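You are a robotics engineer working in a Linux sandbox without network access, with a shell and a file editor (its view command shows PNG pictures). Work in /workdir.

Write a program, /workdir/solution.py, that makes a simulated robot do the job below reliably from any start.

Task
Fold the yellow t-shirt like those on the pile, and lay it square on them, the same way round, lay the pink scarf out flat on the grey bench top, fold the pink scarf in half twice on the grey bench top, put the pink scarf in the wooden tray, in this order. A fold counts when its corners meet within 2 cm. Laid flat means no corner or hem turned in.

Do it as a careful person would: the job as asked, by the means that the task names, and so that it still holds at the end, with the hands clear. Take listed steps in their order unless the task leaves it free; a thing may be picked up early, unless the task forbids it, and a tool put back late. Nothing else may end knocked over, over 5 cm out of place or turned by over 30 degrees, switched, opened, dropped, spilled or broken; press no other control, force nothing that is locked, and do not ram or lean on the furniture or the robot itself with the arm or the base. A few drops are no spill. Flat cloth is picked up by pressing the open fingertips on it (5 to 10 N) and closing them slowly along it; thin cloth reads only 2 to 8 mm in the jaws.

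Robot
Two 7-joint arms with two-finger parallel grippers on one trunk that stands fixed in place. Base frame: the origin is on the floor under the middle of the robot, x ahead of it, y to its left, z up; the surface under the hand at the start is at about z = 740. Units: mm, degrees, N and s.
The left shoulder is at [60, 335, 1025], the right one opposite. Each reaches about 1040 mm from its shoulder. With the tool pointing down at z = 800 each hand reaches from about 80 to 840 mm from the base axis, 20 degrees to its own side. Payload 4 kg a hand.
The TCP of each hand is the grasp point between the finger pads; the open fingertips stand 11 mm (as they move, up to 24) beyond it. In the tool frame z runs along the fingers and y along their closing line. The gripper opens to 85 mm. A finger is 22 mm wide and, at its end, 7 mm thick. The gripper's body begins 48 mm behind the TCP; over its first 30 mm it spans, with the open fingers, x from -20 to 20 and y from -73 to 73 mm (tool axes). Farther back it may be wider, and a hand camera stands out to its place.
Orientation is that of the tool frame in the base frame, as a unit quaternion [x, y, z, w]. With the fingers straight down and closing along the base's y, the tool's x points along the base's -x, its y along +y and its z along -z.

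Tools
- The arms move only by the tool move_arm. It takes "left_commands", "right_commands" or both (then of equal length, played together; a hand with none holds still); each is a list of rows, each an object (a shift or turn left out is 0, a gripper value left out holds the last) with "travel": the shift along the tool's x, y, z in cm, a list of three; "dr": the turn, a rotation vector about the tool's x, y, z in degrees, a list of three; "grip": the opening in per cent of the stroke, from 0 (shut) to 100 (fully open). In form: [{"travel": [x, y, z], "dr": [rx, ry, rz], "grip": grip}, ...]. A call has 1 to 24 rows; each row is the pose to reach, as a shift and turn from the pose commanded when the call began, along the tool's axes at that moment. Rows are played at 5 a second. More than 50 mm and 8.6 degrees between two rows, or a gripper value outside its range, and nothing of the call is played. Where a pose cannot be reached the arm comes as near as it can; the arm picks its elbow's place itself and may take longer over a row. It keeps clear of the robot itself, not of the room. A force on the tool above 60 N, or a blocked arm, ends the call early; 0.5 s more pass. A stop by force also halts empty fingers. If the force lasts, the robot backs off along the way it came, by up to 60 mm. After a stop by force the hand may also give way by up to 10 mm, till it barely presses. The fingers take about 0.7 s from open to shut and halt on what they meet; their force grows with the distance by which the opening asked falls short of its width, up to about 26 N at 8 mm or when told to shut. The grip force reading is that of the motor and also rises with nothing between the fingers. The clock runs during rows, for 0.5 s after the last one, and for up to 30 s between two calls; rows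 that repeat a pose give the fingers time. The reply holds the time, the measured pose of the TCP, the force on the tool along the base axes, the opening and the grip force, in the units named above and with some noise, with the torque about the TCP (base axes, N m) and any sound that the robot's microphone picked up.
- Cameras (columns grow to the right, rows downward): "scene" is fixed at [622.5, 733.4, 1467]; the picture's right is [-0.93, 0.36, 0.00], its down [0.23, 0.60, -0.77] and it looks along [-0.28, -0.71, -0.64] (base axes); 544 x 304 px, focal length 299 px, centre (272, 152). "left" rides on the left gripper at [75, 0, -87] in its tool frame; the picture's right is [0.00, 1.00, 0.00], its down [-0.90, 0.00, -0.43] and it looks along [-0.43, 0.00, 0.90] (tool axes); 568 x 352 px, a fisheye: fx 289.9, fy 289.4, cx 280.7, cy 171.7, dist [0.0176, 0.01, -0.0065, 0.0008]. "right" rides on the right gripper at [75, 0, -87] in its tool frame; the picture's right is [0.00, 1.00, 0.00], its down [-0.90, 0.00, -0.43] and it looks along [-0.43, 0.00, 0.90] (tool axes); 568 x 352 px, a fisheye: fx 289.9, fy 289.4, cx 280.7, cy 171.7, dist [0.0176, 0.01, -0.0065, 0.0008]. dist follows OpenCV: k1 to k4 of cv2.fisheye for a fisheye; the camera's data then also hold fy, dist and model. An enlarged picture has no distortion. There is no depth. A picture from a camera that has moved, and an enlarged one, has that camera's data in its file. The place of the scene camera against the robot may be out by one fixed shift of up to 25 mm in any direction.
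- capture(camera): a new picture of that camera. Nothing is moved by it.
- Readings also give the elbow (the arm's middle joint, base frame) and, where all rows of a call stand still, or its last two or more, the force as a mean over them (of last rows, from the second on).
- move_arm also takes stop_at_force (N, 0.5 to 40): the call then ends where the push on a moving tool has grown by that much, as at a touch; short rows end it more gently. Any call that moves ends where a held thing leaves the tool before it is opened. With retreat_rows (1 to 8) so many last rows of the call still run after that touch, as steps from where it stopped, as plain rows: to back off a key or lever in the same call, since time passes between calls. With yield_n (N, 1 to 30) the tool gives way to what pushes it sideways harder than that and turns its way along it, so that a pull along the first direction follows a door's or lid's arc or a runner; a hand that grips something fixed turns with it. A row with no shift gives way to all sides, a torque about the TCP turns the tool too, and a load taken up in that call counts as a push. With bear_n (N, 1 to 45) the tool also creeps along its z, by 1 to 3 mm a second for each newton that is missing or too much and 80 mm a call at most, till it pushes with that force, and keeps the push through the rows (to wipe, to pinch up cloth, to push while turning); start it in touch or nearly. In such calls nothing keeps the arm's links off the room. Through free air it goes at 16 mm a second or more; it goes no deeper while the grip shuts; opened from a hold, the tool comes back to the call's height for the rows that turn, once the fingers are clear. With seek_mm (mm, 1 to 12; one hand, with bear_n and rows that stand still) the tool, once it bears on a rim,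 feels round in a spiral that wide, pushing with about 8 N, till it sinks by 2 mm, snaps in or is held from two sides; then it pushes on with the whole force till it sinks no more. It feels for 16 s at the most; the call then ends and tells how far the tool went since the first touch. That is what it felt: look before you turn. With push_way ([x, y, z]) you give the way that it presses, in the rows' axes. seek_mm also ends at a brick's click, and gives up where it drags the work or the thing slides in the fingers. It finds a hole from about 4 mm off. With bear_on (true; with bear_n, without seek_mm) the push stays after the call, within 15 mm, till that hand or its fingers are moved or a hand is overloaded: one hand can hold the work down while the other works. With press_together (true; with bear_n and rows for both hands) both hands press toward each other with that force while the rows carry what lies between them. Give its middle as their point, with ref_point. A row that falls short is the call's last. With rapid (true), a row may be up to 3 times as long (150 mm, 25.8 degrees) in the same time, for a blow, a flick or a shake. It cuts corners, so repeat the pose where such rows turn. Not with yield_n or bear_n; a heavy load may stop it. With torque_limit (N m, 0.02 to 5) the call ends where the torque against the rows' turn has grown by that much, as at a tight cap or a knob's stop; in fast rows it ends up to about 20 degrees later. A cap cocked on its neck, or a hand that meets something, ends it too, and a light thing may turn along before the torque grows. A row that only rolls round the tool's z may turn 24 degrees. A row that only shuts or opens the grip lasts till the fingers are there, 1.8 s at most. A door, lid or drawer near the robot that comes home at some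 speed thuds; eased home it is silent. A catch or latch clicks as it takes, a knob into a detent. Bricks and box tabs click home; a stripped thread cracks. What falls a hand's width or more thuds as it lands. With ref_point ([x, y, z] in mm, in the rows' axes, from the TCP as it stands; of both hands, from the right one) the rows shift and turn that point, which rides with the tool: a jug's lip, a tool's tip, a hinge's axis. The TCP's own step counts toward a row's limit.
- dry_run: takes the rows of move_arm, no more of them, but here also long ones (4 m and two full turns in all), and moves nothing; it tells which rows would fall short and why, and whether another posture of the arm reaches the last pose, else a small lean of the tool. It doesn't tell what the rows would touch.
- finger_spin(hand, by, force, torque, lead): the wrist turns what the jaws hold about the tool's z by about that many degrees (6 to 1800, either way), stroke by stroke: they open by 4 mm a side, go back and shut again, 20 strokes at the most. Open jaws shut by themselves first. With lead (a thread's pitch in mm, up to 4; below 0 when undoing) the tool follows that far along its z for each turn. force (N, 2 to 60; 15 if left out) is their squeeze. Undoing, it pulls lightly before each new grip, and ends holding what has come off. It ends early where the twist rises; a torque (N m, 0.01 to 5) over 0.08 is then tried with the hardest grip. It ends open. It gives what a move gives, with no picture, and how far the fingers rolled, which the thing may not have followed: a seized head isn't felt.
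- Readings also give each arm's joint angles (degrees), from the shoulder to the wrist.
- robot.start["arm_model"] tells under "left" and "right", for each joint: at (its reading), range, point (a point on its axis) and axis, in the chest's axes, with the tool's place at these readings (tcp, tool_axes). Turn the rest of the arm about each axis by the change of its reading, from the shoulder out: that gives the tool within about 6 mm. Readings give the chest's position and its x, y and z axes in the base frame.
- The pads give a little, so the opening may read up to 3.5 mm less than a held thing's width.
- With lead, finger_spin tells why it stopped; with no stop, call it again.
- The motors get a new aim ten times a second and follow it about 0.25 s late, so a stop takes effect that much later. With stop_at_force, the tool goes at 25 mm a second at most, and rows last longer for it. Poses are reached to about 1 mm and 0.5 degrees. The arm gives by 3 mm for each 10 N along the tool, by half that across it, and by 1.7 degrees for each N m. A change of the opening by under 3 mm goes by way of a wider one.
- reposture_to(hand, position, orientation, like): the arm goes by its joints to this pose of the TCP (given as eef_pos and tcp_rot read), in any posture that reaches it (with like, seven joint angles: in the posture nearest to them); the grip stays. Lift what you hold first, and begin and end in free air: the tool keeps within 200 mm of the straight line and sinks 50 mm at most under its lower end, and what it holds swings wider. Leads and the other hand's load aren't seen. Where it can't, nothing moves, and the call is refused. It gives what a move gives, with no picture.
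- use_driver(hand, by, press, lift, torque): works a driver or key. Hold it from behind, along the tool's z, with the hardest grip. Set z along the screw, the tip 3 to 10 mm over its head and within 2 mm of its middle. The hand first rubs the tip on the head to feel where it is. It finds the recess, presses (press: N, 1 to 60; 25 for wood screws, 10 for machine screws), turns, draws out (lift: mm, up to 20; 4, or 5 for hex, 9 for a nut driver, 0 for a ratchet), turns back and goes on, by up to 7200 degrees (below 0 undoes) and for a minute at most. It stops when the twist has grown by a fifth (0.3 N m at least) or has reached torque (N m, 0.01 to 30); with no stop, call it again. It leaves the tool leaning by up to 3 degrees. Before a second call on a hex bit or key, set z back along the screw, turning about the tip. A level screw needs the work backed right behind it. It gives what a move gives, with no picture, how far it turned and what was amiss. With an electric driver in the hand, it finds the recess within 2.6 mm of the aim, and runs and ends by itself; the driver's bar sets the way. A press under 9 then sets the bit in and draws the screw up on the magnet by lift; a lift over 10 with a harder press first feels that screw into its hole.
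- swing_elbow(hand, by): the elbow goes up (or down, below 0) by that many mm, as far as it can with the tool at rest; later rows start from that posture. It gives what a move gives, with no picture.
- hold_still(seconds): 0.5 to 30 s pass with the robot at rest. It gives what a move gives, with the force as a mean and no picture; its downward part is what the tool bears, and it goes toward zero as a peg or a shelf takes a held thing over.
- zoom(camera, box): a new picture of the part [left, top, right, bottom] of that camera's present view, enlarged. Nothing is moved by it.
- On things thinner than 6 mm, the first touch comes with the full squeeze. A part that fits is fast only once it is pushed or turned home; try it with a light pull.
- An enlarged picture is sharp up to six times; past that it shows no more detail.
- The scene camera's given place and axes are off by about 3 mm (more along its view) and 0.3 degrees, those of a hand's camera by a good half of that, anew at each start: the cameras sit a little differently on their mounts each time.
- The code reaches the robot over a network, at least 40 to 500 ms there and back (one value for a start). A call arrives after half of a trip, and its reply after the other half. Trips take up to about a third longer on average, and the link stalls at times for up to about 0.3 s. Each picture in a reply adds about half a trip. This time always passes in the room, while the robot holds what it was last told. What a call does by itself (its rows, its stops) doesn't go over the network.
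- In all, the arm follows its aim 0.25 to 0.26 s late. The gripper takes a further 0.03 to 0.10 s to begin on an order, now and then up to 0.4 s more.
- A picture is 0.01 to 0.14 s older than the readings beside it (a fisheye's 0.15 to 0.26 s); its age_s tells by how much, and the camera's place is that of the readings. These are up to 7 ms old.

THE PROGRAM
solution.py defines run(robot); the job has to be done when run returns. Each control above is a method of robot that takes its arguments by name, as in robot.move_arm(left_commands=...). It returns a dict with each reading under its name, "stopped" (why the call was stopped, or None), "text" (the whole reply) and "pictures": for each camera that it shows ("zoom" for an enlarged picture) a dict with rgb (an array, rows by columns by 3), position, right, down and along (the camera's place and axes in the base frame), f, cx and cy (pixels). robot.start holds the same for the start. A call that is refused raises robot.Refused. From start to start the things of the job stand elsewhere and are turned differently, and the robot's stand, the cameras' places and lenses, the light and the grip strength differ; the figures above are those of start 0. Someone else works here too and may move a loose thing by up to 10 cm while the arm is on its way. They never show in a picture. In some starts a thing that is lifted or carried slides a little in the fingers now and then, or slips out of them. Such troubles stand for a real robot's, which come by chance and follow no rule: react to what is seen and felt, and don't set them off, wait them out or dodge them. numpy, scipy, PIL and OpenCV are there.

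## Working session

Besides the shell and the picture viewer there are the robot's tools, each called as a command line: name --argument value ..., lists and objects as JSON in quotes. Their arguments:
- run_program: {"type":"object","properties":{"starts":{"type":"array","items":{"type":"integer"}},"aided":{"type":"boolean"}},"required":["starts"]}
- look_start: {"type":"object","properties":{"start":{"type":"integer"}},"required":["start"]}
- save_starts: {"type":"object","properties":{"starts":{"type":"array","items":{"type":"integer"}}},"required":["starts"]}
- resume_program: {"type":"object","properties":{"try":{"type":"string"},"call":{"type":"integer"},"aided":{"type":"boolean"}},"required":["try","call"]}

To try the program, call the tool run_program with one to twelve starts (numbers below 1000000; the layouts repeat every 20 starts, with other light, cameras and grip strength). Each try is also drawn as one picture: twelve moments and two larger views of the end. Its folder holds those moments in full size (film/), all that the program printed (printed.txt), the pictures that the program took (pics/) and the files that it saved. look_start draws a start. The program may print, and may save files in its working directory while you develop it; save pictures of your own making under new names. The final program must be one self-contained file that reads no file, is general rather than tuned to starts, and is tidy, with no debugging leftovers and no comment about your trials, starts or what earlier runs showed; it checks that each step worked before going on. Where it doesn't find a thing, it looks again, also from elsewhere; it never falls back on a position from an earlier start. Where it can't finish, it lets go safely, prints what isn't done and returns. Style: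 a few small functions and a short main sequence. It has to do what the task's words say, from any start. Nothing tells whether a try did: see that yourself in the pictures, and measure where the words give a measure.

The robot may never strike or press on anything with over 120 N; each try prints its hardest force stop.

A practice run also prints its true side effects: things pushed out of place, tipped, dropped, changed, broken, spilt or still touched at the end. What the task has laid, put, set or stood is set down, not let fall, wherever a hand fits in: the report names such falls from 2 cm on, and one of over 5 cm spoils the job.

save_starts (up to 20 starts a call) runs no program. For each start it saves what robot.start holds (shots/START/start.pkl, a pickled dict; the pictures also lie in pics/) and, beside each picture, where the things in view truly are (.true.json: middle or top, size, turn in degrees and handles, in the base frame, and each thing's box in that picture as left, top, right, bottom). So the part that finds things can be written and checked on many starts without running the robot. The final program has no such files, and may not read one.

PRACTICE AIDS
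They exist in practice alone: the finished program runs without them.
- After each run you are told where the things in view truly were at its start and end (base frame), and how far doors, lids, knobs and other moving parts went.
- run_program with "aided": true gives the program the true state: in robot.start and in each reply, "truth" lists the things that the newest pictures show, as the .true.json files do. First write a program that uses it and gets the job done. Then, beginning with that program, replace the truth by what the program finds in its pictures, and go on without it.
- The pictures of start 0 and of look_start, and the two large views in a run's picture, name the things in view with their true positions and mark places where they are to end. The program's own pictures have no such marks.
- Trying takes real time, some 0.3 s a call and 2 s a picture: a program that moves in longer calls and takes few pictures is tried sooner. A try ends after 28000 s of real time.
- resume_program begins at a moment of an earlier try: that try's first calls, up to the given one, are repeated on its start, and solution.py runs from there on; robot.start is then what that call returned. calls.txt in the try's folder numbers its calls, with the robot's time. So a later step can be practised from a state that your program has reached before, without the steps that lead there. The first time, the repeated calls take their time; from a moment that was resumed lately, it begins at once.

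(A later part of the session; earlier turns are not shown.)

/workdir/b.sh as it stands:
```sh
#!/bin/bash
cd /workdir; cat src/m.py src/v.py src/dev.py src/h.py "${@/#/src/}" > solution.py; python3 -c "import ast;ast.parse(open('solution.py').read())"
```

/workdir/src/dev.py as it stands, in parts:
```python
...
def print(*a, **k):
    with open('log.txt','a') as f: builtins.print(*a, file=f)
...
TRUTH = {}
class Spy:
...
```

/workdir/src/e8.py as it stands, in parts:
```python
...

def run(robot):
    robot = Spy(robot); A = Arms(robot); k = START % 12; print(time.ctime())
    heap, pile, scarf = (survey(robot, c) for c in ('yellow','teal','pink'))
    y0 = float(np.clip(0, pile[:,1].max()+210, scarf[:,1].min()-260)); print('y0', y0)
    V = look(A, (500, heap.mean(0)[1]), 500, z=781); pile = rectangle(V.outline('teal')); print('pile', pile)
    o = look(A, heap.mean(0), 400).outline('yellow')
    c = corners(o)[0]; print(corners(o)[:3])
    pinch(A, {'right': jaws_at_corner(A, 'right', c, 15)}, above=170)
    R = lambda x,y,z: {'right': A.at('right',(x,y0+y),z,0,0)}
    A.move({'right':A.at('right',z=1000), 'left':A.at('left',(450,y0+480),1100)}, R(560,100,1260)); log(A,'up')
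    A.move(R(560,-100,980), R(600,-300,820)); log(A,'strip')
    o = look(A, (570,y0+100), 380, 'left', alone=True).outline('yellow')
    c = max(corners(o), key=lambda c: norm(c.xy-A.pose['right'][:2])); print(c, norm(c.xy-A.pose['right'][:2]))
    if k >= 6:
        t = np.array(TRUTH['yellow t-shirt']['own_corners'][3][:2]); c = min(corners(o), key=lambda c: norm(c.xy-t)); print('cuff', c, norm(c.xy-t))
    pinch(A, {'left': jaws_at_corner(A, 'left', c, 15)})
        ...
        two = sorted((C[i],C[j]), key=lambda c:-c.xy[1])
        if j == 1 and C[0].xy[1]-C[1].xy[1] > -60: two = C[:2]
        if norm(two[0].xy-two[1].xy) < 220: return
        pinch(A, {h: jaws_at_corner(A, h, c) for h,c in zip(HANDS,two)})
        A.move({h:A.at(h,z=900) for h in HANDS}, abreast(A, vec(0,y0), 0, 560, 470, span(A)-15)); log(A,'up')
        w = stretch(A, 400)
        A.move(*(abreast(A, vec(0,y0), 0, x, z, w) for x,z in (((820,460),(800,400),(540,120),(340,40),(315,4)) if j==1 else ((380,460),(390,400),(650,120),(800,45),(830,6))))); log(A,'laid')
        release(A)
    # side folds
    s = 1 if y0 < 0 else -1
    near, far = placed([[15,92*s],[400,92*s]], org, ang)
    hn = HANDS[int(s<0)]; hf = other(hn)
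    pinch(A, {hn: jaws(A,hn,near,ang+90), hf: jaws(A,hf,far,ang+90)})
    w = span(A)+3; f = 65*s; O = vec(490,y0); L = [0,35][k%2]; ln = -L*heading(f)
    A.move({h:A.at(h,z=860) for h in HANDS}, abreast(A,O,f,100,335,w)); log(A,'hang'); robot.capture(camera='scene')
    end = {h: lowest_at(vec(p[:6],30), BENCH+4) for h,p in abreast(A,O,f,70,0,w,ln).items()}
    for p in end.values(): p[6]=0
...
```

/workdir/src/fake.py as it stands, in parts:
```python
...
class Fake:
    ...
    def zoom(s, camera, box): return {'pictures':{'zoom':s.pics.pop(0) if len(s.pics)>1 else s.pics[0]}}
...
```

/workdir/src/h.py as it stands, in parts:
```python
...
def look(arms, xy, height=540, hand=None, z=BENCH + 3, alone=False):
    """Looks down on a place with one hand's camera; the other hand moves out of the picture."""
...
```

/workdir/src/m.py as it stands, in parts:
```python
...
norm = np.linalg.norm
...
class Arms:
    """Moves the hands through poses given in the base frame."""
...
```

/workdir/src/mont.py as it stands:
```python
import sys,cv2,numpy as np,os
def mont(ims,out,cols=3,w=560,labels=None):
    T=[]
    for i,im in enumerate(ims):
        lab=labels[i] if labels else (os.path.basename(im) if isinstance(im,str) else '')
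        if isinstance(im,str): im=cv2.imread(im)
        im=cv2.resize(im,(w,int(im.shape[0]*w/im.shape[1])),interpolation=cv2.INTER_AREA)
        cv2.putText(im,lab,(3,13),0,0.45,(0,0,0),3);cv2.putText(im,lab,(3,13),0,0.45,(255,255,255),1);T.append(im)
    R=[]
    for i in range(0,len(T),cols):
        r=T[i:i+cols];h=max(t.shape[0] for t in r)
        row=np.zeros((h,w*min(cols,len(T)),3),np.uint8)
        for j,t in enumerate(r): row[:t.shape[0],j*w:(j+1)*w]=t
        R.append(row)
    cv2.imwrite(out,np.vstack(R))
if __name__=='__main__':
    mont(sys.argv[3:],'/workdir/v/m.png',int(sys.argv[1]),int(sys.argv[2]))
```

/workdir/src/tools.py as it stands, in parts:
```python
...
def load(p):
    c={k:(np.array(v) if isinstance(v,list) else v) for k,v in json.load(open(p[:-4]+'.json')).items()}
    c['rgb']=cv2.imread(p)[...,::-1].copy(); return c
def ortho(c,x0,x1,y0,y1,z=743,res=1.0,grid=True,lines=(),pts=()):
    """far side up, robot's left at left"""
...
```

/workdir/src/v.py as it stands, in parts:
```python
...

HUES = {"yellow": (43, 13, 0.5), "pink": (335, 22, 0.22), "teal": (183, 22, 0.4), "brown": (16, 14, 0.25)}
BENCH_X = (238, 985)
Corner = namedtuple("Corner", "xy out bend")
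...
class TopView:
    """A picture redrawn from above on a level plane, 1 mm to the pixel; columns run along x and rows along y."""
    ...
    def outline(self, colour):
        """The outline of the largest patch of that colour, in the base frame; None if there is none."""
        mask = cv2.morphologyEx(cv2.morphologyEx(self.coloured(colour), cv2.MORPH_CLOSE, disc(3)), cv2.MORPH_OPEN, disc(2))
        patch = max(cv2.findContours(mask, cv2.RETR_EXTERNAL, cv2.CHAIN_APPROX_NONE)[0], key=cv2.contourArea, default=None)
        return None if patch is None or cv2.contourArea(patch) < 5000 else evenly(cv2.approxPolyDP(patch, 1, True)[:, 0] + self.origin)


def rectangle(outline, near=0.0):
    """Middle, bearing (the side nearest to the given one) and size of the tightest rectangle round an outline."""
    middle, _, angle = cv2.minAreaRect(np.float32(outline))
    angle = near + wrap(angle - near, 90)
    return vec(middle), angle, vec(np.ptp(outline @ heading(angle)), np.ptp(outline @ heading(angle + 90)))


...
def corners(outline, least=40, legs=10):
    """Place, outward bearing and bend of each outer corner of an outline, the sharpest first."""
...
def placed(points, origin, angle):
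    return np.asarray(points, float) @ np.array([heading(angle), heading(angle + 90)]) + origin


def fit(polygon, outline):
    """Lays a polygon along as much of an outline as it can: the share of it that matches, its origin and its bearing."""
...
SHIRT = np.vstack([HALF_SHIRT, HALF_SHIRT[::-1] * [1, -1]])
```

```bash
cd /workdir; sed -i 's/BENCH_X = (238, 985)/BENCH_X = (195, 985)/' src/v.py
cat > /tmp/t2.py <<'E'
exec(open('/workdir/src/tools.py').read())
for p in sorted(glob.glob('/workdir/runs/00[467]*/pics/*zoom.png')):
    c=load(p); V=TopView(c,c['position'][1]); m=(abs(V.hue-48)<20)&(V.saturation>.3)
    t=m.copy(); t[:,36:]=0; s=m.copy(); s[:,:50]=0
    print(p[14:24],*[' | '+' '.join(str(np.round(np.percentile(a[k],[3,50,97]),2)) for a in (V.hue,V.saturation,V.value)) for k in (t,s)])
E
python3 /tmp/t2.py
```

```text
004_start0  | [48.07 48.73 49.54] [0.32 0.41 0.46] [1.02 1.53 1.78]  | [39.34 40.84 42.54] [0.43 0.64 0.66] [0.8  1.22 1.44]
004_start1  | [46.36 47.07 48.68] [0.32 0.41 0.46] [0.99 1.53 1.76]  | [40.13 41.36 42.58] [0.52 0.64 0.66] [0.86 1.22 1.38]
004_start3  | [46.38 47.84 51.  ] [0.32 0.42 0.47] [1.06 1.56 1.74]  | [38.99 40.4  42.23] [0.52 0.66 0.67] [0.98 1.26 1.41]
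004_start4  | [47.24 48.57 50.38] [0.32 0.42 0.47] [1.04 1.61 1.77]  | [39.08 40.51 42.08] [0.54 0.65 0.67] [1.02 1.28 1.46]
004_start5  | [47.34 48.18 49.21] [0.32 0.39 0.44] [1.05 1.54 1.75]  | [40.64 41.95 42.85] [0.51 0.63 0.64] [1.03 1.24 1.4 ]
004_start8  | [47.83 49.18 49.98] [0.33 0.42 0.47] [1.   1.66 1.81]  | [38.56 39.6  41.44] [0.49 0.66 0.67] [0.94 1.32 1.59]
006_start4  | [47.39 48.59 50.4 ] [0.32 0.42 0.47] [1.04 1.6  1.76]  | [39.11 40.53 42.09] [0.54 0.65 0.66] [1.02 1.27 1.46]
006_start4  | [47.37 48.54 51.39] [0.31 0.41 0.44] [0.85 1.33 1.77]  | [38.46 39.39 41.5 ] [0.49 0.66 0.67] [0.94 1.35 1.55]
007_start5  | [47.26 48.11 49.21] [0.32 0.4  0.44] [1.05 1.55 1.76]  | [40.6  41.94 42.91] [0.51 0.64 0.65] [1.02 1.24 1.4 ]
007_start5  | [47.19 48.94 50.47] [0.31 0.39 0.42] [0.93 1.29 1.78]  | [39.8  41.21 42.45] [0.46 0.64 0.65] [0.94 1.28 1.44]
```

```bash
cd /workdir; sed -i 's/"yellow": (43, 13, 0.5)/"yellow": (41, 10, 0.53)/' src/v.py
python3 - <<'E'
s=open('src/e8.py').read()
s=s.replace("c = corners(o)[0]; print(corners(o)[:3])","t = np.array(TRUTH['yellow t-shirt']['own_corners'][2][:2]); c = min(corners(o), key=lambda c: norm(c.xy-t)); print('tip', c.bend, norm(c.xy-t), [round(c.bend) for c in corners(o)])")
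s=s.replace("heap, pile, scarf = (survey","heap, pile, scarf = (survey")
open('src/e8.py','w').write(s)
E
./b.sh e8.py
```

```text
(no output)
```

run_program --starts '[0,1,2,3,4,5,6,7,8,9,10,11]' --aided true

```text
start 0: the program ran to its end; ended at 115 s after 43 calls; force stops 0; side effects: none; picture: runs/010_start0/film.png
truly, at the start (base frame, mm): yellow t-shirt middle [621.0, -576.0, 774.0], its own corners (two of the hem, then the upper outer ends) [[559.0, -574.0, 742.0], [615.0, -575.0, 741.0], [656.0, -672.0, 741.0], [567.0, -494.0, 741.0]], the middle of its top edge [706.0, -592.0, 745.0], 20% lying open; pink scarf middle [643.0, 284.0, 757.0], its own corners [[676.0, 250.0, 741.0], [706.0, 363.0, 741.0], [545.0, 371.0, 741.0], [535.0, 169.0, 741.0]], 37% lying open; grey bench top top [598.0, -160.0, 740.0], turned 90.0 degrees; wooden tray top [363.0, 240.0, 746.0], turned -90.0 degrees; wooden tray middle [363.0, 240.0, 754.0], turned -90.0 degrees
truly, at the end (base frame, mm): yellow t-shirt middle [693.0, -105.0, 746.0], its own corners (two of the hem, then the upper outer ends) [[818.0, 57.0, 762.0], [682.0, 66.0, 742.0], [436.0, -103.0, 749.0], [844.0, -270.0, 773.0]], the middle of its top edge [621.0, -275.0, 742.0], 73% lying open; pink scarf middle [643.0, 284.0, 757.0], its own corners [[676.0, 250.0, 741.0], [706.0, 363.0, 741.0], [545.0, 371.0, 741.0], [535.0, 169.0, 741.0]], 37% lying open; grey bench top top [598.0, -160.0, 740.0], turned 90.0 degrees; wooden tray top [363.0, 240.0, 746.0], turned -90.0 degrees; wooden tray middle [363.0, 240.0, 754.0], turned -90.0 degrees

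start 1: the program ran to its end; ended at 99 s after 40 calls; force stops 0; side effects: none; picture: runs/010_start1/film.png
truly, at the start (base frame, mm): yellow t-shirt middle [621.0, -576.0, 774.0], its own corners (two of the hem, then the upper outer ends) [[559.0, -574.0, 742.0], [615.0, -575.0, 741.0], [656.0, -672.0, 741.0], [567.0, -494.0, 741.0]], the middle of its top edge [706.0, -592.0, 745.0], 20% lying open; pink scarf middle [643.0, 284.0, 757.0], its own corners [[676.0, 250.0, 741.0], [706.0, 363.0, 741.0], [545.0, 371.0, 741.0], [535.0, 169.0, 741.0]], 37% lying open; grey bench top top [598.0, -160.0, 740.0], turned 90.0 degrees; wooden tray top [363.0, 240.0, 746.0], turned -90.0 degrees; wooden tray middle [363.0, 240.0, 754.0], turned -90.0 degrees
truly, at the end (base frame, mm): yellow t-shirt middle [691.0, -108.0, 747.0], its own corners (two of the hem, then the upper outer ends) [[798.0, 36.0, 767.0], [695.0, 27.0, 741.0], [433.0, -116.0, 752.0], [842.0, -269.0, 761.0]], the middle of its top edge [630.0, -280.0, 742.0], 71% lying open; pink scarf middle [643.0, 284.0, 757.0], its own corners [[676.0, 250.0, 741.0], [706.0, 363.0, 741.0], [545.0, 371.0, 741.0], [535.0, 169.0, 741.0]], 37% lying open; grey bench top top [598.0, -160.0, 740.0], turned 90.0 degrees; wooden tray top [363.0, 240.0, 746.0], turned -90.0 degrees; wooden tray middle [363.0, 240.0, 754.0], turned -90.0 degrees

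start 2: the program ran to its end; ended at 94 s after 40 calls; force stops 0; side effects: none; picture: runs/010_start2/film.png
truly, at the start (base frame, mm): yellow t-shirt middle [615.0, -684.0, 774.0], its own corners (two of the hem, then the upper outer ends) [[677.0, -686.0, 742.0], [621.0, -685.0, 741.0], [580.0, -588.0, 741.0], [669.0, -766.0, 741.0]], the middle of its top edge [530.0, -668.0, 745.0], 20% lying open; pink scarf middle [643.0, 184.0, 757.0], its own corners [[676.0, 150.0, 741.0], [706.0, 263.0, 741.0], [545.0, 271.0, 741.0], [535.0, 69.0, 741.0]], 37% lying open; grey bench top top [598.0, -260.0, 740.0], turned 90.0 degrees; wooden tray top [364.0, 122.0, 746.0], turned -90.0 degrees; wooden tray middle [364.0, 122.0, 754.0], turned -90.0 degrees; folded teal t-shirt middle [362.0, -697.0, 771.0], turned -87.0 degrees; folded green t-shirt middle [373.0, -692.0, 750.0], turned -90.0 degrees
truly, at the end (base frame, mm): yellow t-shirt middle [500.0, -215.0, 745.0], its own corners (two of the hem, then the upper outer ends) [[292.0, -81.0, 742.0], [311.0, -356.0, 741.0], [584.0, -376.0, 748.0], [584.0, -48.0, 741.0]], the middle of its top edge [700.0, -218.0, 742.0], 89% lying open; pink scarf middle [643.0, 184.0, 757.0], its own corners [[676.0, 150.0, 741.0], [706.0, 263.0, 741.0], [545.0, 271.0, 741.0], [535.0, 69.0, 741.0]], 37% lying open; grey bench top top [598.0, -260.0, 740.0], turned 90.0 degrees; wooden tray top [364.0, 122.0, 746.0], turned -90.0 degrees; wooden tray middle [364.0, 122.0, 754.0], turned -90.0 degrees

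start 3: the program ran to its end; ended at 95 s after 41 calls; force stops 0; side effects: none; picture: runs/010_start3/film.png
truly, at the start (base frame, mm): yellow t-shirt middle [622.0, -576.0, 774.0], its own corners (two of the hem, then the upper outer ends) [[559.0, -574.0, 742.0], [615.0, -574.0, 741.0], [656.0, -672.0, 741.0], [568.0, -494.0, 741.0]], the middle of its top edge [706.0, -592.0, 745.0], 20% lying open; pink scarf middle [643.0, 284.0, 757.0], its own corners [[676.0, 250.0, 741.0], [706.0, 364.0, 741.0], [545.0, 371.0, 741.0], [535.0, 169.0, 741.0]], 37% lying open; grey bench top top [598.0, -160.0, 740.0], turned 90.0 degrees; wooden tray top [363.0, 240.0, 746.0], turned -90.0 degrees; wooden tray middle [363.0, 240.0, 754.0], turned -90.0 degrees
truly, at the end (base frame, mm): yellow t-shirt middle [669.0, -124.0, 744.0], its own corners (two of the hem, then the upper outer ends) [[845.0, 65.0, 748.0], [557.0, 110.0, 751.0], [416.0, -187.0, 751.0], [832.0, -274.0, 759.0]], the middle of its top edge [635.0, -317.0, 742.0], 90% lying open; pink scarf middle [643.0, 284.0, 757.0], its own corners [[676.0, 250.0, 741.0], [706.0, 364.0, 741.0], [545.0, 371.0, 741.0], [535.0, 169.0, 741.0]], 37% lying open; grey bench top top [598.0, -160.0, 740.0], turned 90.0 degrees; wooden tray top [363.0, 240.0, 746.0], turned -90.0 degrees; wooden tray middle [363.0, 240.0, 754.0], turned -90.0 degrees

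start 4: the program ran to its end; ended at 111 s after 40 calls; force stops 0; side effects: none; picture: runs/010_start4/film.png
truly, at the start (base frame, mm): yellow t-shirt middle [622.0, -576.0, 774.0], its own corners (two of the hem, then the upper outer ends) [[559.0, -574.0, 742.0], [615.0, -574.0, 741.0], [656.0, -672.0, 741.0], [568.0, -494.0, 741.0]], the middle of its top edge [706.0, -592.0, 745.0], 20% lying open; pink scarf middle [643.0, 284.0, 757.0], its own corners [[676.0, 250.0, 741.0], [706.0, 364.0, 741.0], [545.0, 371.0, 741.0], [535.0, 169.0, 741.0]], 37% lying open; grey bench top top [598.0, -160.0, 740.0], turned 90.0 degrees; wooden tray top [363.0, 240.0, 746.0], turned -90.0 degrees; wooden tray middle [363.0, 240.0, 754.0], turned -90.0 degrees
truly, at the end (base frame, mm): yellow t-shirt middle [702.0, -114.0, 747.0], its own corners (two of the hem, then the upper outer ends) [[827.0, 44.0, 767.0], [729.0, 13.0, 742.0], [440.0, -102.0, 749.0], [830.0, -286.0, 760.0]], the middle of its top edge [625.0, -286.0, 742.0], 70% lying open; pink scarf middle [643.0, 284.0, 757.0], its own corners [[676.0, 250.0, 741.0], [706.0, 364.0, 741.0], [545.0, 371.0, 741.0], [535.0, 169.0, 741.0]], 37% lying open; grey bench top top [598.0, -160.0, 740.0], turned 90.0 degrees; wooden tray top [363.0, 240.0, 746.0], turned -90.0 degrees; wooden tray middle [363.0, 240.0, 754.0], turned -90.0 degrees

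start 5: the program ran to its end; ended at 97 s after 40 calls; force stops 0; side effects: none; picture: runs/010_start5/film.png
truly, at the start (base frame, mm): yellow t-shirt middle [622.0, -576.0, 774.0], its own corners (two of the hem, then the upper outer ends) [[559.0, -574.0, 742.0], [615.0, -574.0, 741.0], [656.0, -672.0, 741.0], [568.0, -494.0, 741.0]], the middle of its top edge [706.0, -592.0, 745.0], 20% lying open; pink scarf middle [643.0, 284.0, 757.0], its own corners [[676.0, 250.0, 741.0], [706.0, 364.0, 741.0], [545.0, 371.0, 741.0], [535.0, 169.0, 741.0]], 37% lying open; grey bench top top [598.0, -160.0, 740.0], turned 90.0 degrees; wooden tray top [363.0, 240.0, 746.0], turned -90.0 degrees; wooden tray middle [363.0, 240.0, 754.0], turned -90.0 degrees
truly, at the end (base frame, mm): yellow t-shirt middle [683.0, -116.0, 745.0], its own corners (two of the hem, then the upper outer ends) [[814.0, 56.0, 763.0], [656.0, 108.0, 749.0], [416.0, -139.0, 748.0], [856.0, -285.0, 757.0]], the middle of its top edge [620.0, -294.0, 742.0], 82% lying open; pink scarf middle [643.0, 284.0, 757.0], its own corners [[676.0, 250.0, 741.0], [706.0, 364.0, 741.0], [545.0, 371.0, 741.0], [535.0, 169.0, 741.0]], 37% lying open; grey bench top top [598.0, -160.0, 740.0], turned 90.0 degrees; wooden tray top [363.0, 240.0, 746.0], turned -90.0 degrees; wooden tray middle [363.0, 240.0, 754.0], turned -90.0 degrees

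start 6: the program ran to its end; ended at 117 s after 43 calls; force stops 0; side effects: none; picture: runs/010_start6/film.png
truly, at the start (base frame, mm): yellow t-shirt middle [621.0, -576.0, 774.0], its own corners (two of the hem, then the upper outer ends) [[559.0, -574.0, 742.0], [615.0, -575.0, 741.0], [656.0, -672.0, 741.0], [567.0, -494.0, 741.0]], the middle of its top edge [706.0, -592.0, 745.0], 20% lying open; pink scarf middle [643.0, 284.0, 757.0], its own corners [[676.0, 250.0, 741.0], [706.0, 363.0, 741.0], [545.0, 371.0, 741.0], [535.0, 169.0, 741.0]], 37% lying open; grey bench top top [598.0, -160.0, 740.0], turned 90.0 degrees; wooden tray top [363.0, 240.0, 746.0], turned -90.0 degrees; wooden tray middle [363.0, 240.0, 754.0], turned -90.0 degrees; folded teal t-shirt middle [365.0, -584.0, 771.0], turned -79.0 degrees; folded green t-shirt middle [375.0, -571.0, 750.0], turned -81.0 degrees
truly, at the end (base frame, mm): yellow t-shirt middle [684.0, -82.0, 746.0], its own corners (two of the hem, then the upper outer ends) [[890.0, 68.0, 743.0], [683.0, 81.0, 741.0], [422.0, -106.0, 749.0], [829.0, -248.0, 759.0]], the middle of its top edge [626.0, -265.0, 742.0], 80% lying open; pink scarf middle [643.0, 284.0, 757.0], its own corners [[676.0, 250.0, 741.0], [706.0, 363.0, 741.0], [545.0, 371.0, 741.0], [535.0, 169.0, 741.0]], 37% lying open; grey bench top top [598.0, -160.0, 740.0], turned 90.0 degrees; wooden tray top [363.0, 240.0, 746.0], turned -90.0 degrees; wooden tray middle [363.0, 240.0, 754.0], turned -90.0 degrees

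start 7: the program ran to its end; ended at 113 s after 42 calls; force stops 0; side effects: none; picture: runs/010_start7/film.png
truly, at the start (base frame, mm): yellow t-shirt middle [621.0, -576.0, 774.0], its own corners (two of the hem, then the upper outer ends) [[559.0, -574.0, 742.0], [615.0, -575.0, 741.0], [656.0, -672.0, 741.0], [567.0, -494.0, 741.0]], the middle of its top edge [706.0, -592.0, 745.0], 20% lying open; pink scarf middle [643.0, 284.0, 757.0], its own corners [[676.0, 250.0, 741.0], [706.0, 363.0, 741.0], [545.0, 371.0, 741.0], [535.0, 169.0, 741.0]], 37% lying open; grey bench top top [598.0, -160.0, 740.0], turned 90.0 degrees; wooden tray top [363.0, 240.0, 746.0], turned -90.0 degrees; wooden tray middle [363.0, 240.0, 754.0], turned -90.0 degrees
truly, at the end (base frame, mm): yellow t-shirt middle [526.0, -305.0, 756.0], its own corners (two of the hem, then the upper outer ends) [[685.0, -235.0, 742.0], [679.0, -310.0, 742.0], [452.0, -333.0, 741.0], [591.0, -340.0, 780.0]], the middle of its top edge [342.0, -307.0, 759.0], 37% lying open; pink scarf middle [645.0, 284.0, 757.0], its own corners [[676.0, 250.0, 741.0], [706.0, 363.0, 741.0], [546.0, 369.0, 741.0], [532.0, 168.0, 741.0]], 36% lying open; grey bench top top [598.0, -160.0, 740.0], turned 90.0 degrees; wooden tray top [387.0, 260.0, 746.0], turned -87.0 degrees; wooden tray middle [387.0, 260.0, 754.0], turned -87.0 degrees

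start 8: the program ran to its end; ended at 100 s after 38 calls; force stops 0; side effects: none; picture: runs/010_start8/film.png
truly, at the start (base frame, mm): yellow t-shirt middle [615.0, -284.0, 774.0], its own corners (two of the hem, then the upper outer ends) [[677.0, -286.0, 742.0], [621.0, -285.0, 741.0], [580.0, -188.0, 741.0], [669.0, -366.0, 741.0]], the middle of its top edge [530.0, -268.0, 745.0], 20% lying open; pink scarf middle [643.0, 584.0, 757.0], its own corners [[676.0, 550.0, 741.0], [706.0, 663.0, 741.0], [545.0, 671.0, 741.0], [535.0, 469.0, 741.0]], 37% lying open; grey bench top top [598.0, 140.0, 740.0], turned 90.0 degrees; wooden tray top [361.0, 516.0, 746.0], turned -89.0 degrees; wooden tray middle [361.0, 516.0, 754.0], turned -89.0 degrees; folded teal t-shirt middle [367.0, -264.0, 771.0], turned -101.0 degrees
truly, at the end (base frame, mm): yellow t-shirt middle [500.0, 41.0, 744.0], its own corners (two of the hem, then the upper outer ends) [[297.0, 176.0, 742.0], [307.0, -98.0, 741.0], [590.0, -115.0, 746.0], [570.0, 223.0, 741.0]], the middle of its top edge [699.0, 37.0, 742.0], 90% lying open; pink scarf middle [643.0, 584.0, 757.0], its own corners [[676.0, 550.0, 741.0], [706.0, 663.0, 741.0], [545.0, 671.0, 741.0], [535.0, 469.0, 741.0]], 37% lying open; grey bench top top [598.0, 140.0, 740.0], turned 90.0 degrees; wooden tray top [361.0, 516.0, 746.0], turned -89.0 degrees; folded teal t-shirt middle [367.0, -264.0, 771.0], turned -101.0 degrees; folded green t-shirt middle [377.0, -267.0, 750.0], turned -103.0 degrees

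start 9: the program ran to its end; ended at 102 s after 39 calls; force stops 0; side effects: none; picture: runs/010_start9/film.png
truly, at the start (base frame, mm): yellow t-shirt middle [622.0, -576.0, 774.0], its own corners (two of the hem, then the upper outer ends) [[559.0, -574.0, 742.0], [615.0, -574.0, 741.0], [656.0, -672.0, 741.0], [568.0, -494.0, 741.0]], the middle of its top edge [706.0, -592.0, 745.0], 20% lying open; pink scarf middle [643.0, 284.0, 757.0], its own corners [[676.0, 250.0, 741.0], [706.0, 364.0, 741.0], [545.0, 371.0, 741.0], [535.0, 169.0, 741.0]], 37% lying open; grey bench top top [598.0, -160.0, 740.0], turned 90.0 degrees; wooden tray top [363.0, 240.0, 746.0], turned -90.0 degrees; wooden tray middle [363.0, 240.0, 754.0], turned -90.0 degrees
truly, at the end (base frame, mm): yellow t-shirt middle [504.0, -142.0, 746.0], its own corners (two of the hem, then the upper outer ends) [[299.0, -17.0, 751.0], [304.0, -259.0, 742.0], [560.0, -293.0, 741.0], [606.0, 29.0, 741.0]], the middle of its top edge [692.0, -163.0, 742.0], 85% lying open; pink scarf middle [643.0, 284.0, 757.0], its own corners [[676.0, 250.0, 741.0], [706.0, 364.0, 741.0], [545.0, 371.0, 741.0], [535.0, 169.0, 741.0]], 37% lying open; grey bench top top [598.0, -160.0, 740.0], turned 90.0 degrees; wooden tray top [363.0, 240.0, 746.0], turned -90.0 degrees; wooden tray middle [363.0, 240.0, 754.0], turned -90.0 degrees

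start 10: the program ran to its end; ended at 50 s after 22 calls; force stops 0; side effects: none; picture: runs/010_start10/film.png
truly, at the start (base frame, mm): yellow t-shirt middle [622.0, -576.0, 774.0], its own corners (two of the hem, then the upper outer ends) [[559.0, -574.0, 742.0], [615.0, -574.0, 741.0], [656.0, -672.0, 741.0], [568.0, -494.0, 741.0]], the middle of its top edge [706.0, -592.0, 745.0], 20% lying open; pink scarf middle [643.0, 284.0, 757.0], its own corners [[676.0, 250.0, 741.0], [706.0, 364.0, 741.0], [545.0, 371.0, 741.0], [535.0, 169.0, 741.0]], 37% lying open; grey bench top top [598.0, -160.0, 740.0], turned 90.0 degrees; wooden tray top [363.0, 240.0, 746.0], turned -90.0 degrees; wooden tray middle [363.0, 240.0, 754.0], turned -90.0 degrees
truly, at the end (base frame, mm): yellow t-shirt middle [766.0, -61.0, 749.0], its own corners (two of the hem, then the upper outer ends) [[645.0, 124.0, 745.0], [594.0, -152.0, 745.0], [827.0, -302.0, 741.0], [821.0, 118.0, 745.0]], the middle of its top edge [699.0, -99.0, 742.0], 56% lying open; pink scarf middle [643.0, 284.0, 757.0], its own corners [[676.0, 250.0, 741.0], [706.0, 364.0, 741.0], [545.0, 371.0, 741.0], [535.0, 169.0, 741.0]], 37% lying open; grey bench top top [598.0, -160.0, 740.0], turned 90.0 degrees; wooden tray top [363.0, 240.0, 746.0], turned -90.0 degrees; wooden tray middle [363.0, 240.0, 754.0], turned -90.0 degrees

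start 11: the program ran to its end; ended at 98 s after 38 calls; force stops 0; side effects: none; picture: runs/010_start11/film.png
truly, at the start (base frame, mm): yellow t-shirt middle [622.0, -576.0, 774.0], its own corners (two of the hem, then the upper outer ends) [[559.0, -574.0, 742.0], [615.0, -574.0, 741.0], [656.0, -672.0, 741.0], [568.0, -494.0, 741.0]], the middle of its top edge [706.0, -592.0, 745.0], 20% lying open; pink scarf middle [643.0, 284.0, 757.0], its own corners [[676.0, 250.0, 741.0], [706.0, 364.0, 741.0], [545.0, 371.0, 741.0], [535.0, 169.0, 741.0]], 37% lying open; grey bench top top [598.0, -160.0, 740.0], turned 90.0 degrees; wooden tray top [363.0, 240.0, 746.0], turned -90.0 degrees; wooden tray middle [363.0, 240.0, 754.0], turned -90.0 degrees
truly, at the end (base frame, mm): yellow t-shirt middle [501.0, -132.0, 745.0], its own corners (two of the hem, then the upper outer ends) [[296.0, 30.0, 742.0], [313.0, -258.0, 742.0], [580.0, -304.0, 741.0], [592.0, 36.0, 741.0]], the middle of its top edge [698.0, -142.0, 742.0], 90% lying open; pink scarf middle [643.0, 284.0, 757.0], its own corners [[676.0, 250.0, 741.0], [706.0, 364.0, 741.0], [545.0, 371.0, 741.0], [535.0, 169.0, 741.0]], 37% lying open; grey bench top top [598.0, -160.0, 740.0], turned 90.0 degrees; wooden tray top [363.0, 240.0, 746.0], turned -90.0 degrees; wooden tray middle [363.0, 240.0, 754.0], turned -90.0 degrees
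```

```bash
cd /workdir; cat > src/view.py <<'E'
"""view.py RUN starts idx x0 x1 half res [shape]: idx-th zoom pictures (comma lists), as top views"""
exec(open('/workdir/src/tools.py').read())
run,starts,idx=sys.argv[1:4]; x0,x1,half,res=map(float,sys.argv[4:8]); shape=sys.argv[8] if len(sys.argv)>8 else ''
D=sorted(glob.glob(f'/workdir/runs/{run}_start*'),key=lambda d:int(d.split('start')[1])) if starts=='all' else [f'/workdir/runs/{run}_start{s}' for s in starts.split(',')]
ims=[];L=[]
for d in D:
    P=sorted(glob.glob(d+'/pics/*zoom.png'))
    for i in (range(len(P)) if idx=='all' else map(int,idx.split(','))):
        if i>=len(P): ims.append(np.zeros((int((x1-x0)/res),int(2*half/res),3),np.uint8)); L.append(''); continue
        c=load(P[i]); y=c['position'][1]; lab=d.split('start')[1]+':'+os.path.basename(P[i])[:3]; lines=[];pts=[]
        if shape:
            o=TopView(c,y).outline('yellow' if shape=='SHIRT' else 'pink')
            if o is not None:
                S=globals()[shape]; sc,org,a=fit(S,o); lines=[placed(S,org,a)]; pts=[k.xy for k in corners(o)]; lab+=' %.2f'%sc
        ims.append(ortho(c,x0,x1,y-half,y+half,z=float(os.environ.get('Z',743)),res=res,lines=lines,pts=pts)); L.append(lab)
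w=ims[0].shape[1]; cols=int(os.environ.get('COLS',1600//w))
mont(ims,'/workdir/v/m.png',cols,w,L)
E
python3 src/view.py 010 0,2,3,5,6,7,8,9,10,11 3,4,5 220 920 340 2.6 SHIRT; grep -h -e tip -e cuff runs/010*/log.txt | cut -c1-150
```

```text
tip 84.00476116574583 12.850278280450423 [84, 75, 60, 58, 56, 45]
tip 81.35168698078877 9.963772132085946 [81, 76, 64, 59, 55, 47]
tip 82.76285489512782 11.603936329683492 [83, 77, 62, 59, 55, 45]
cuff Corner(xy=array([653.        , -68.84677016]), out=np.float64(18.245438804062644), bend=np.float64(89.45218611116724)) 28.060836766531537
tip 83.0242101323729 11.112010410998735 [83, 76, 58, 57, 57, 45]
cuff Corner(xy=array([538.77712383,   4.89599112]), out=np.float64(84.05375241004833), bend=np.float64(76.89370961616726)) 11.082884587635972
tip 81.98282954742194 6.858665011196829 [82, 77, 63, 62, 53, 47]
tip 82.63050715827058 11.691461338666224 [83, 77, 59, 58, 55, 44]
tip 84.69603951823865 12.637780999715496 [85, 75, 57, 57, 57, 46]
tip 82.53984893996551 14.700328896880784 [83, 77, 58, 57, 56, 43]
tip 82.49787258029716 12.752982258071084 [82, 78, 58, 57, 57, 44]
cuff Corner(xy=array([572.8454127 ,  53.43639153]), out=np.float64(91.04760367593491), bend=np.float64(79.26360954053263)) 92.42116386736527
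tip 82.61475722017508 10.00343707033253 [83, 78, 61, 59, 55, 44]
cuff Corner(xy=array([658.88425276, -44.86771744]), out=np.float64(18.048163802412205), bend=np.float64(49.46132102883453)) 85.36625745489074
tip 83.06125347448818 10.91420787933306 [83, 78, 65, 62, 54, 48]
cuff Corner(xy=array([560.6055701, 150.6055701]), out=np.float64(157.21542178152845), bend=np.float64(62.50859394544051)) 22.82151407316719
tip 84.47664394451544 10.063894568908243 [84, 77, 61, 58, 57, 47]
cuff Corner(xy=array([664.        , -61.85896983]), out=np.float64(22.531348542739238), bend=np.float64(84.13680705028827)) 30.02809807226264
```

View /workdir/v/m.png

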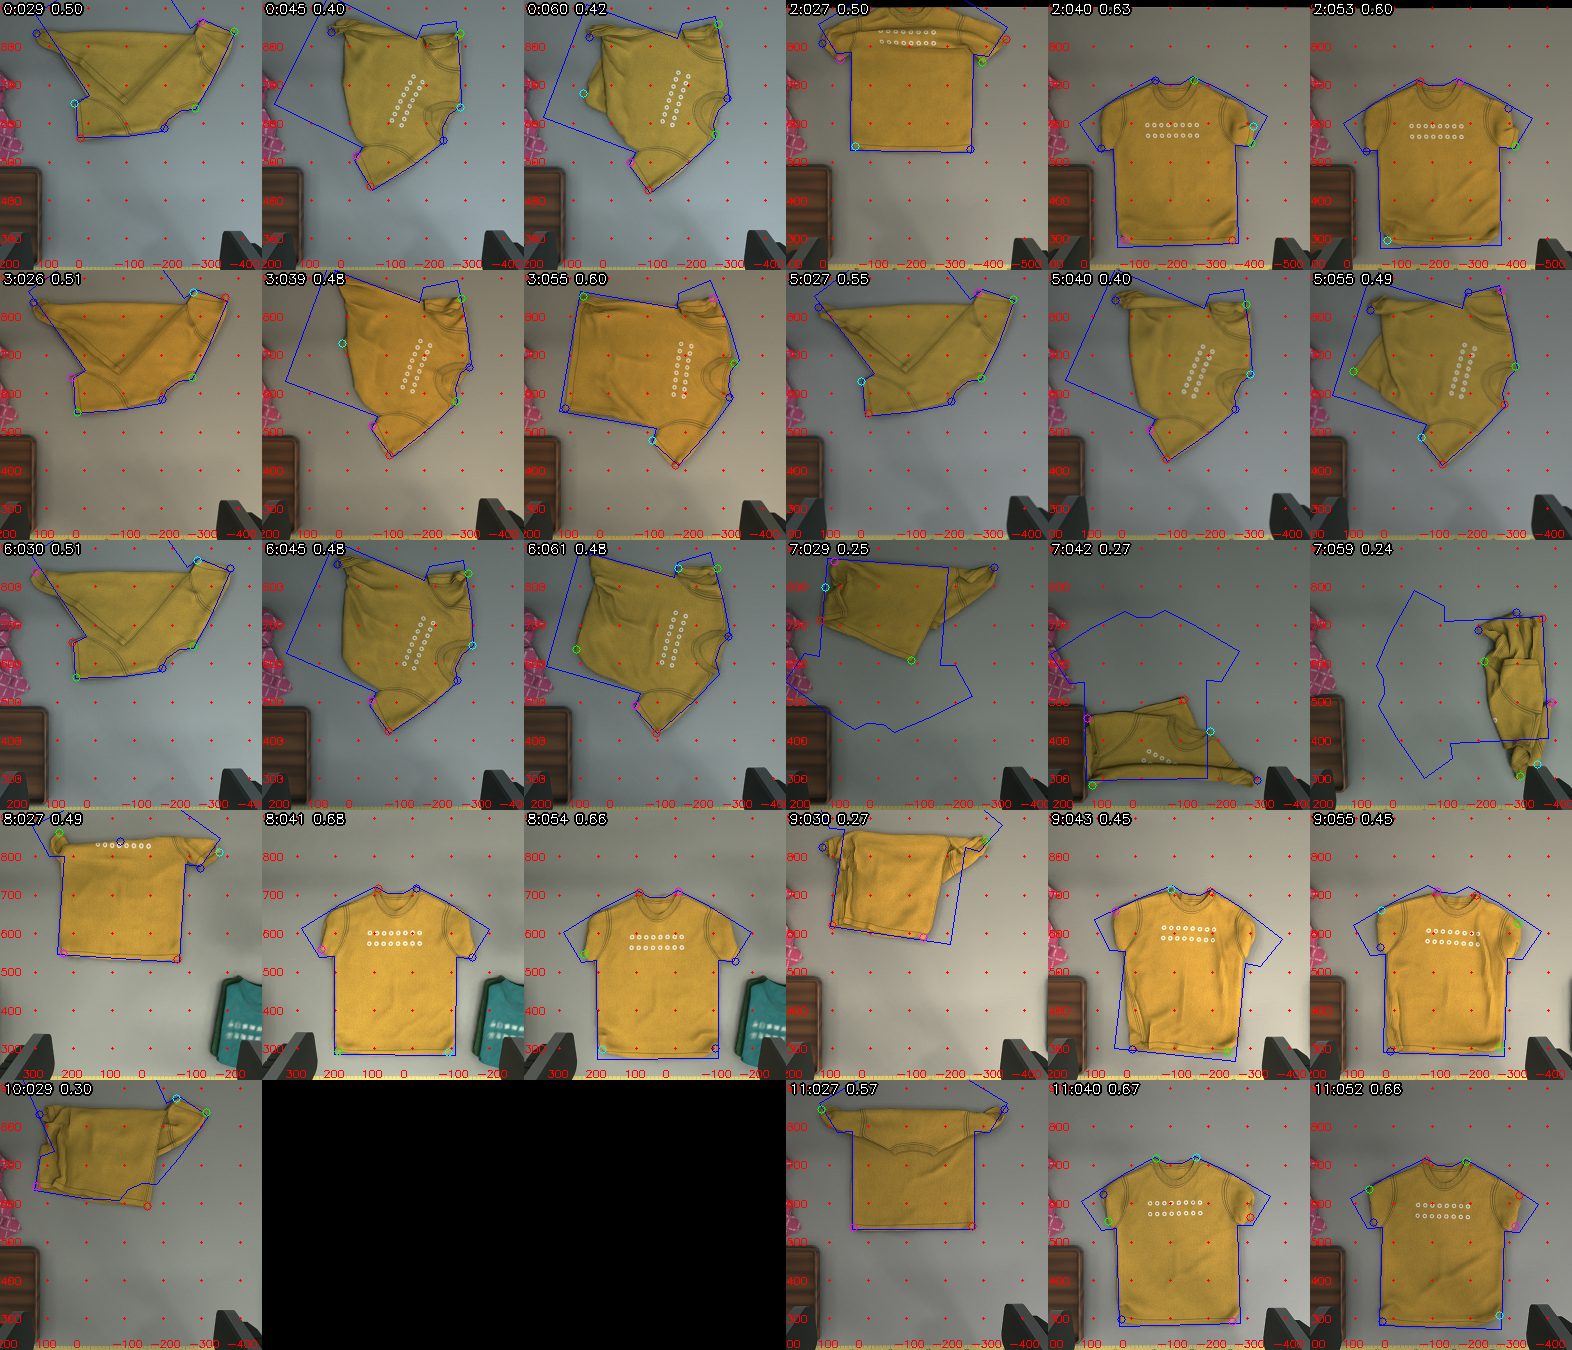

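```bash
cd /workdir
sed -n 36,42p runs/010_start11/calls.txt | cut -c1-150; cut -c1-200 runs/010_start11/log.txt | sed -n 1,50p
python3 - <<'E'
s=open('/workdir/src/e8.py').read()
i=s.index("    # side folds")
head='''

def run(robot):
    robot = Spy(robot); A = Arms(robot); k = 0; print(time.ctime())
    y0 = A.pose['right'][1] if A.pose['right'][2]>1200 else A.pose['left'][1]
    V = look(A, (400, y0-450), 500, z=781); pile = rectangle(V.outline('teal')); print('pile', pile)
    V = look(A, (540,y0)); o = V.outline('yellow'); sc, org, ang = fit(SHIRT, o); print('fit', sc, org, ang)
'''
open('/workdir/src/e9.py','w').write(head+s[i:])
E
./b.sh e9.py
```

```text
36 94.6 s move_arm
37 97.7 s move_arm
38 97.9 s zoom
Tue Dec 22 14:52:47 2026
y0 -120.72503734275872
   pic 2 zoom right
   truth yell {own_corners: [[559, -574, 742], [615, -574, 741], [656, -672, 741], [568, -494, 741]], neck: [706, -592, 745], lies_open: 0.2, top_z: 858.0}
   truth pink {own_corners: [[676, 250, 741], [706, 364, 741], [545, 371, 741], [535, 169, 741]], lies_open: 0.37, top_z: 798.0}
pile (array([ 369.75042725, -615.48638916]), 11.703968048095703, array([218.94204489, 177.37934632]))
   pic 4 zoom right
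tip 83.0242101323729 11.112010410998735 [83, 76, 58, 57, 57, 45]
press     43/12.4 | r [667, -665, 740, -9, 0, 0] e4 F[-1, 0, 5] w45.6
shut      77/14.6 | r [668, -664, 742, -9, 0, 0] e6 F[1, 1, 8] w2.1
up        148/19.7 | l [452, 362, 1100, 0, 0, 0] e3 F[0, -1, 0] w85.1 | r [561, -22, 1257, 0, 18, 12] e3 F[1, 0, 0] w2.1
strip     198/23.3 | l [452, 362, 1100, 0, 0, 0] e3 F[0, 0, -1] w85.1 | r [599, -426, 819, 0, 0, 0] e5 F[0, 0, 0] w2.1
   pic 11 zoom left
   truth yell {own_corners: [[635, -4, 742], [565, -104, 791], [594, -426, 823], [531, -3, 743]], neck: [519, -241, 743], lies_open: 0.35, top_z: 840.0}
Corner(xy=array([538.77712383,   4.89599112]), out=np.float64(84.05375241004833), bend=np.float64(76.89370961616726)) 430.00174468954026
cuff Corner(xy=array([538.77712383,   4.89599112]), out=np.float64(84.05375241004833), bend=np.float64(76.89370961616726)) 11.082884587635972
press     299/31.0 | l [538, -11, 740, -6, 0, 0] e3 F[-2, -1, 8] w46.1
shut      337/33.1 | l [538, -12, 743, -6, 0, -1] e7 F[0, -2, 11] w3.0
up        389/36.1 | l [520, 79, 1167, 0, 3, -2] e4 F[0, -1, -1] w3.0 | r [521, -319, 1170, 0, 0, 0] e1 F[0, -1, -1] w2.1
taut 465  422/38.7 | l [520, 112, 1169, 0, 3, -1] e0 F[-1, -2, 0] w3.0 | r [520, -353, 1171, 0, 0, 0] e0 F[1, 2, 0] w2.1
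laid      497/43.9 | l [818, 111, 748, 0, 14, -4] e3 F[0, -2, 0] w3.0 | r [821, -356, 747, 0, 8, 0] e6 F[0, 2, 1] w2.1
released  520/45.9 | l [821, 112, 807, 0, 14, -4] e3 F[-1, -1, 1] w55.2 | r [821, -354, 804, 0, 9, -1] e4 F[-1, 0, 1] w55.2
   pic 20 zoom right
   truth yell {own_corners: [[532, 37, 742], [534, -276, 743], [818, -351, 749], [818, 112, 748]], neck: [734, -125, 748], lies_open: 0.72, top_z: 765.0}
fit 0.5726892480389744 [ 532.6920123  -117.12709372] 0.06956349019611707
[ 4.  8. 18. 18.]
press     542/53.4 | l [551, 24, 739, 43, 0, 0] e3 F[-1, -1, 6] w45.4 | r [554, -260, 739, -45, 0, 0] e4 F[-1, 1, 8] w45.3
shut      597/59.1 | l [552, 24, 742, 43, 0, 0] e6 F[1, -4, 9] w3.7 | r [556, -259, 742, -46, 1, 0] e6 F[1, 3, 11] w4.2
up        638/62.1 | l [567, 13, 1214, 43, 13, -8] e8 F[2, -1, -1] w3.3 | r [563, -255, 1208, -46, 8, 1] e4 F[0, 1, 0] w4.2
taut 291  651/63.8 | l [564, 25, 1211, 43, 13, -8] e0 F[0, -3, 0] w3.7 | r [561, -267, 1209, -46, 8, 1] e0 F[1, 3, -1] w4.2
laid      705/69.3 | l [309, 22, 743, 43, 0, 0] e6 F[0, -1, 2] w3.7 | r [316, -264, 748, -46, 0, 0] e4 F[0, 2, 0] w4.2
released  726/71.7 | l [308, 22, 803, 43, 0, 0] e7 F[-1, 0, 0] w55.5 | r [315, -263, 807, -46, 0, 0] e3 F[1, -1, 0] w55.3
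   pic 29 zoom right
   truth yell {own_corners: [[299, 26, 742], [303, -264, 741], [586, -308, 741], [577, 52, 741]], neck: [706, -122, 742], lies_open: 0.9, top_z: 776.0}
fit 0.6743118937581297 [ 284.00821777 -124.6728122 ] 1.7470196574007275
[20. 23. 59. 75.]
press     746/80.0 | l [309, 14, 739, 43, 0, 0] e4 F[0, -1, 6] w45.7 | r [312, -252, 739, -59, 0, 0] e4 F[0, -1, 5] w45.4
shut      767/82.1 | l [311, 13, 742, 43, 0, -1] e6 F[1, -3, 12] w3.1 | r [314, -250, 742, -59, 1, 0] e7 F[2, 4, 15] w4.4
up        799/85.7 | l [552, 6, 1208, 43, 13, -9] e9 F[0, -1, 0] w3.1 | r [557, -245, 1211, -58, 8, 1] e4 F[0, 0, 0] w4.4
taut 270  811/87.2 | l [554, 15, 1209, 43, 13, -9] e0 F[0, -1, 0] w3.1 | r [557, -255, 1211, -58, 8, 1] e0 F[0, 3, 0] w4.4
laid      859/92.7 | l [317, 13, 745, 43, 0, 0] e3 F[0, -1, 2] w3.1 | r [316, -256, 746, -59, 0, 0] e4 F[0, 1, 0] w4.1
released  874/94.6 | l [316, 13, 804, 43, 0, 0] e2 F[0, -1, 1] w55.4 | r [319, -255, 805, -59, 0, -1] e5 F[0, 0, 0] w55.0
   pic 38 zoom right
   truth yell {own_corners: [[296, 30, 742], [313, -258, 742], [580, -304, 741], [592, 36, 741]], neck: [698, -142, 742], lies_open: 0.9, top_z: 771.0}
fit 0.6640551327147605 [ 278.19445415 -121.12054051] -1.70300458504488
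```

resume_program --try "010_start11" --call 29 --aided true

```text
start 11: the program ran to its end; ended at 140 s after 28 calls; force stops 0; side effects: none; picture: runs/011_start11/film.png
truly, at the start (base frame, mm): yellow t-shirt middle [622.0, -576.0, 774.0], its own corners (two of the hem, then the upper outer ends) [[559.0, -574.0, 742.0], [615.0, -574.0, 741.0], [656.0, -672.0, 741.0], [568.0, -494.0, 741.0]], the middle of its top edge [706.0, -592.0, 745.0], 20% lying open; pink scarf middle [643.0, 284.0, 757.0], its own corners [[676.0, 250.0, 741.0], [706.0, 364.0, 741.0], [545.0, 371.0, 741.0], [535.0, 169.0, 741.0]], 37% lying open; grey bench top top [598.0, -160.0, 740.0], turned 90.0 degrees; wooden tray top [363.0, 240.0, 746.0], turned -90.0 degrees; wooden tray middle [363.0, 240.0, 754.0], turned -90.0 degrees
truly, at the end (base frame, mm): yellow t-shirt middle [400.0, -662.0, 802.0], its own corners (two of the hem, then the upper outer ends) [[487.0, -579.0, 766.0], [472.0, -667.0, 787.0], [457.0, -610.0, 793.0], [477.0, -679.0, 799.0]], the middle of its top edge [486.0, -701.0, 786.0], 21% lying open; pink scarf middle [643.0, 284.0, 757.0], its own corners [[676.0, 250.0, 741.0], [706.0, 364.0, 741.0], [545.0, 371.0, 741.0], [535.0, 169.0, 741.0]], 37% lying open; grey bench top top [598.0, -160.0, 740.0], turned 90.0 degrees; wooden tray top [363.0, 240.0, 746.0], turned -90.0 degrees; wooden tray middle [363.0, 240.0, 754.0], turned -90.0 degrees; folded teal t-shirt middle [365.0, -619.0, 771.0], turned -79.0 degrees; folded green t-shirt middle [376.0, -607.0, 750.0], turned -81.0 degrees
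```

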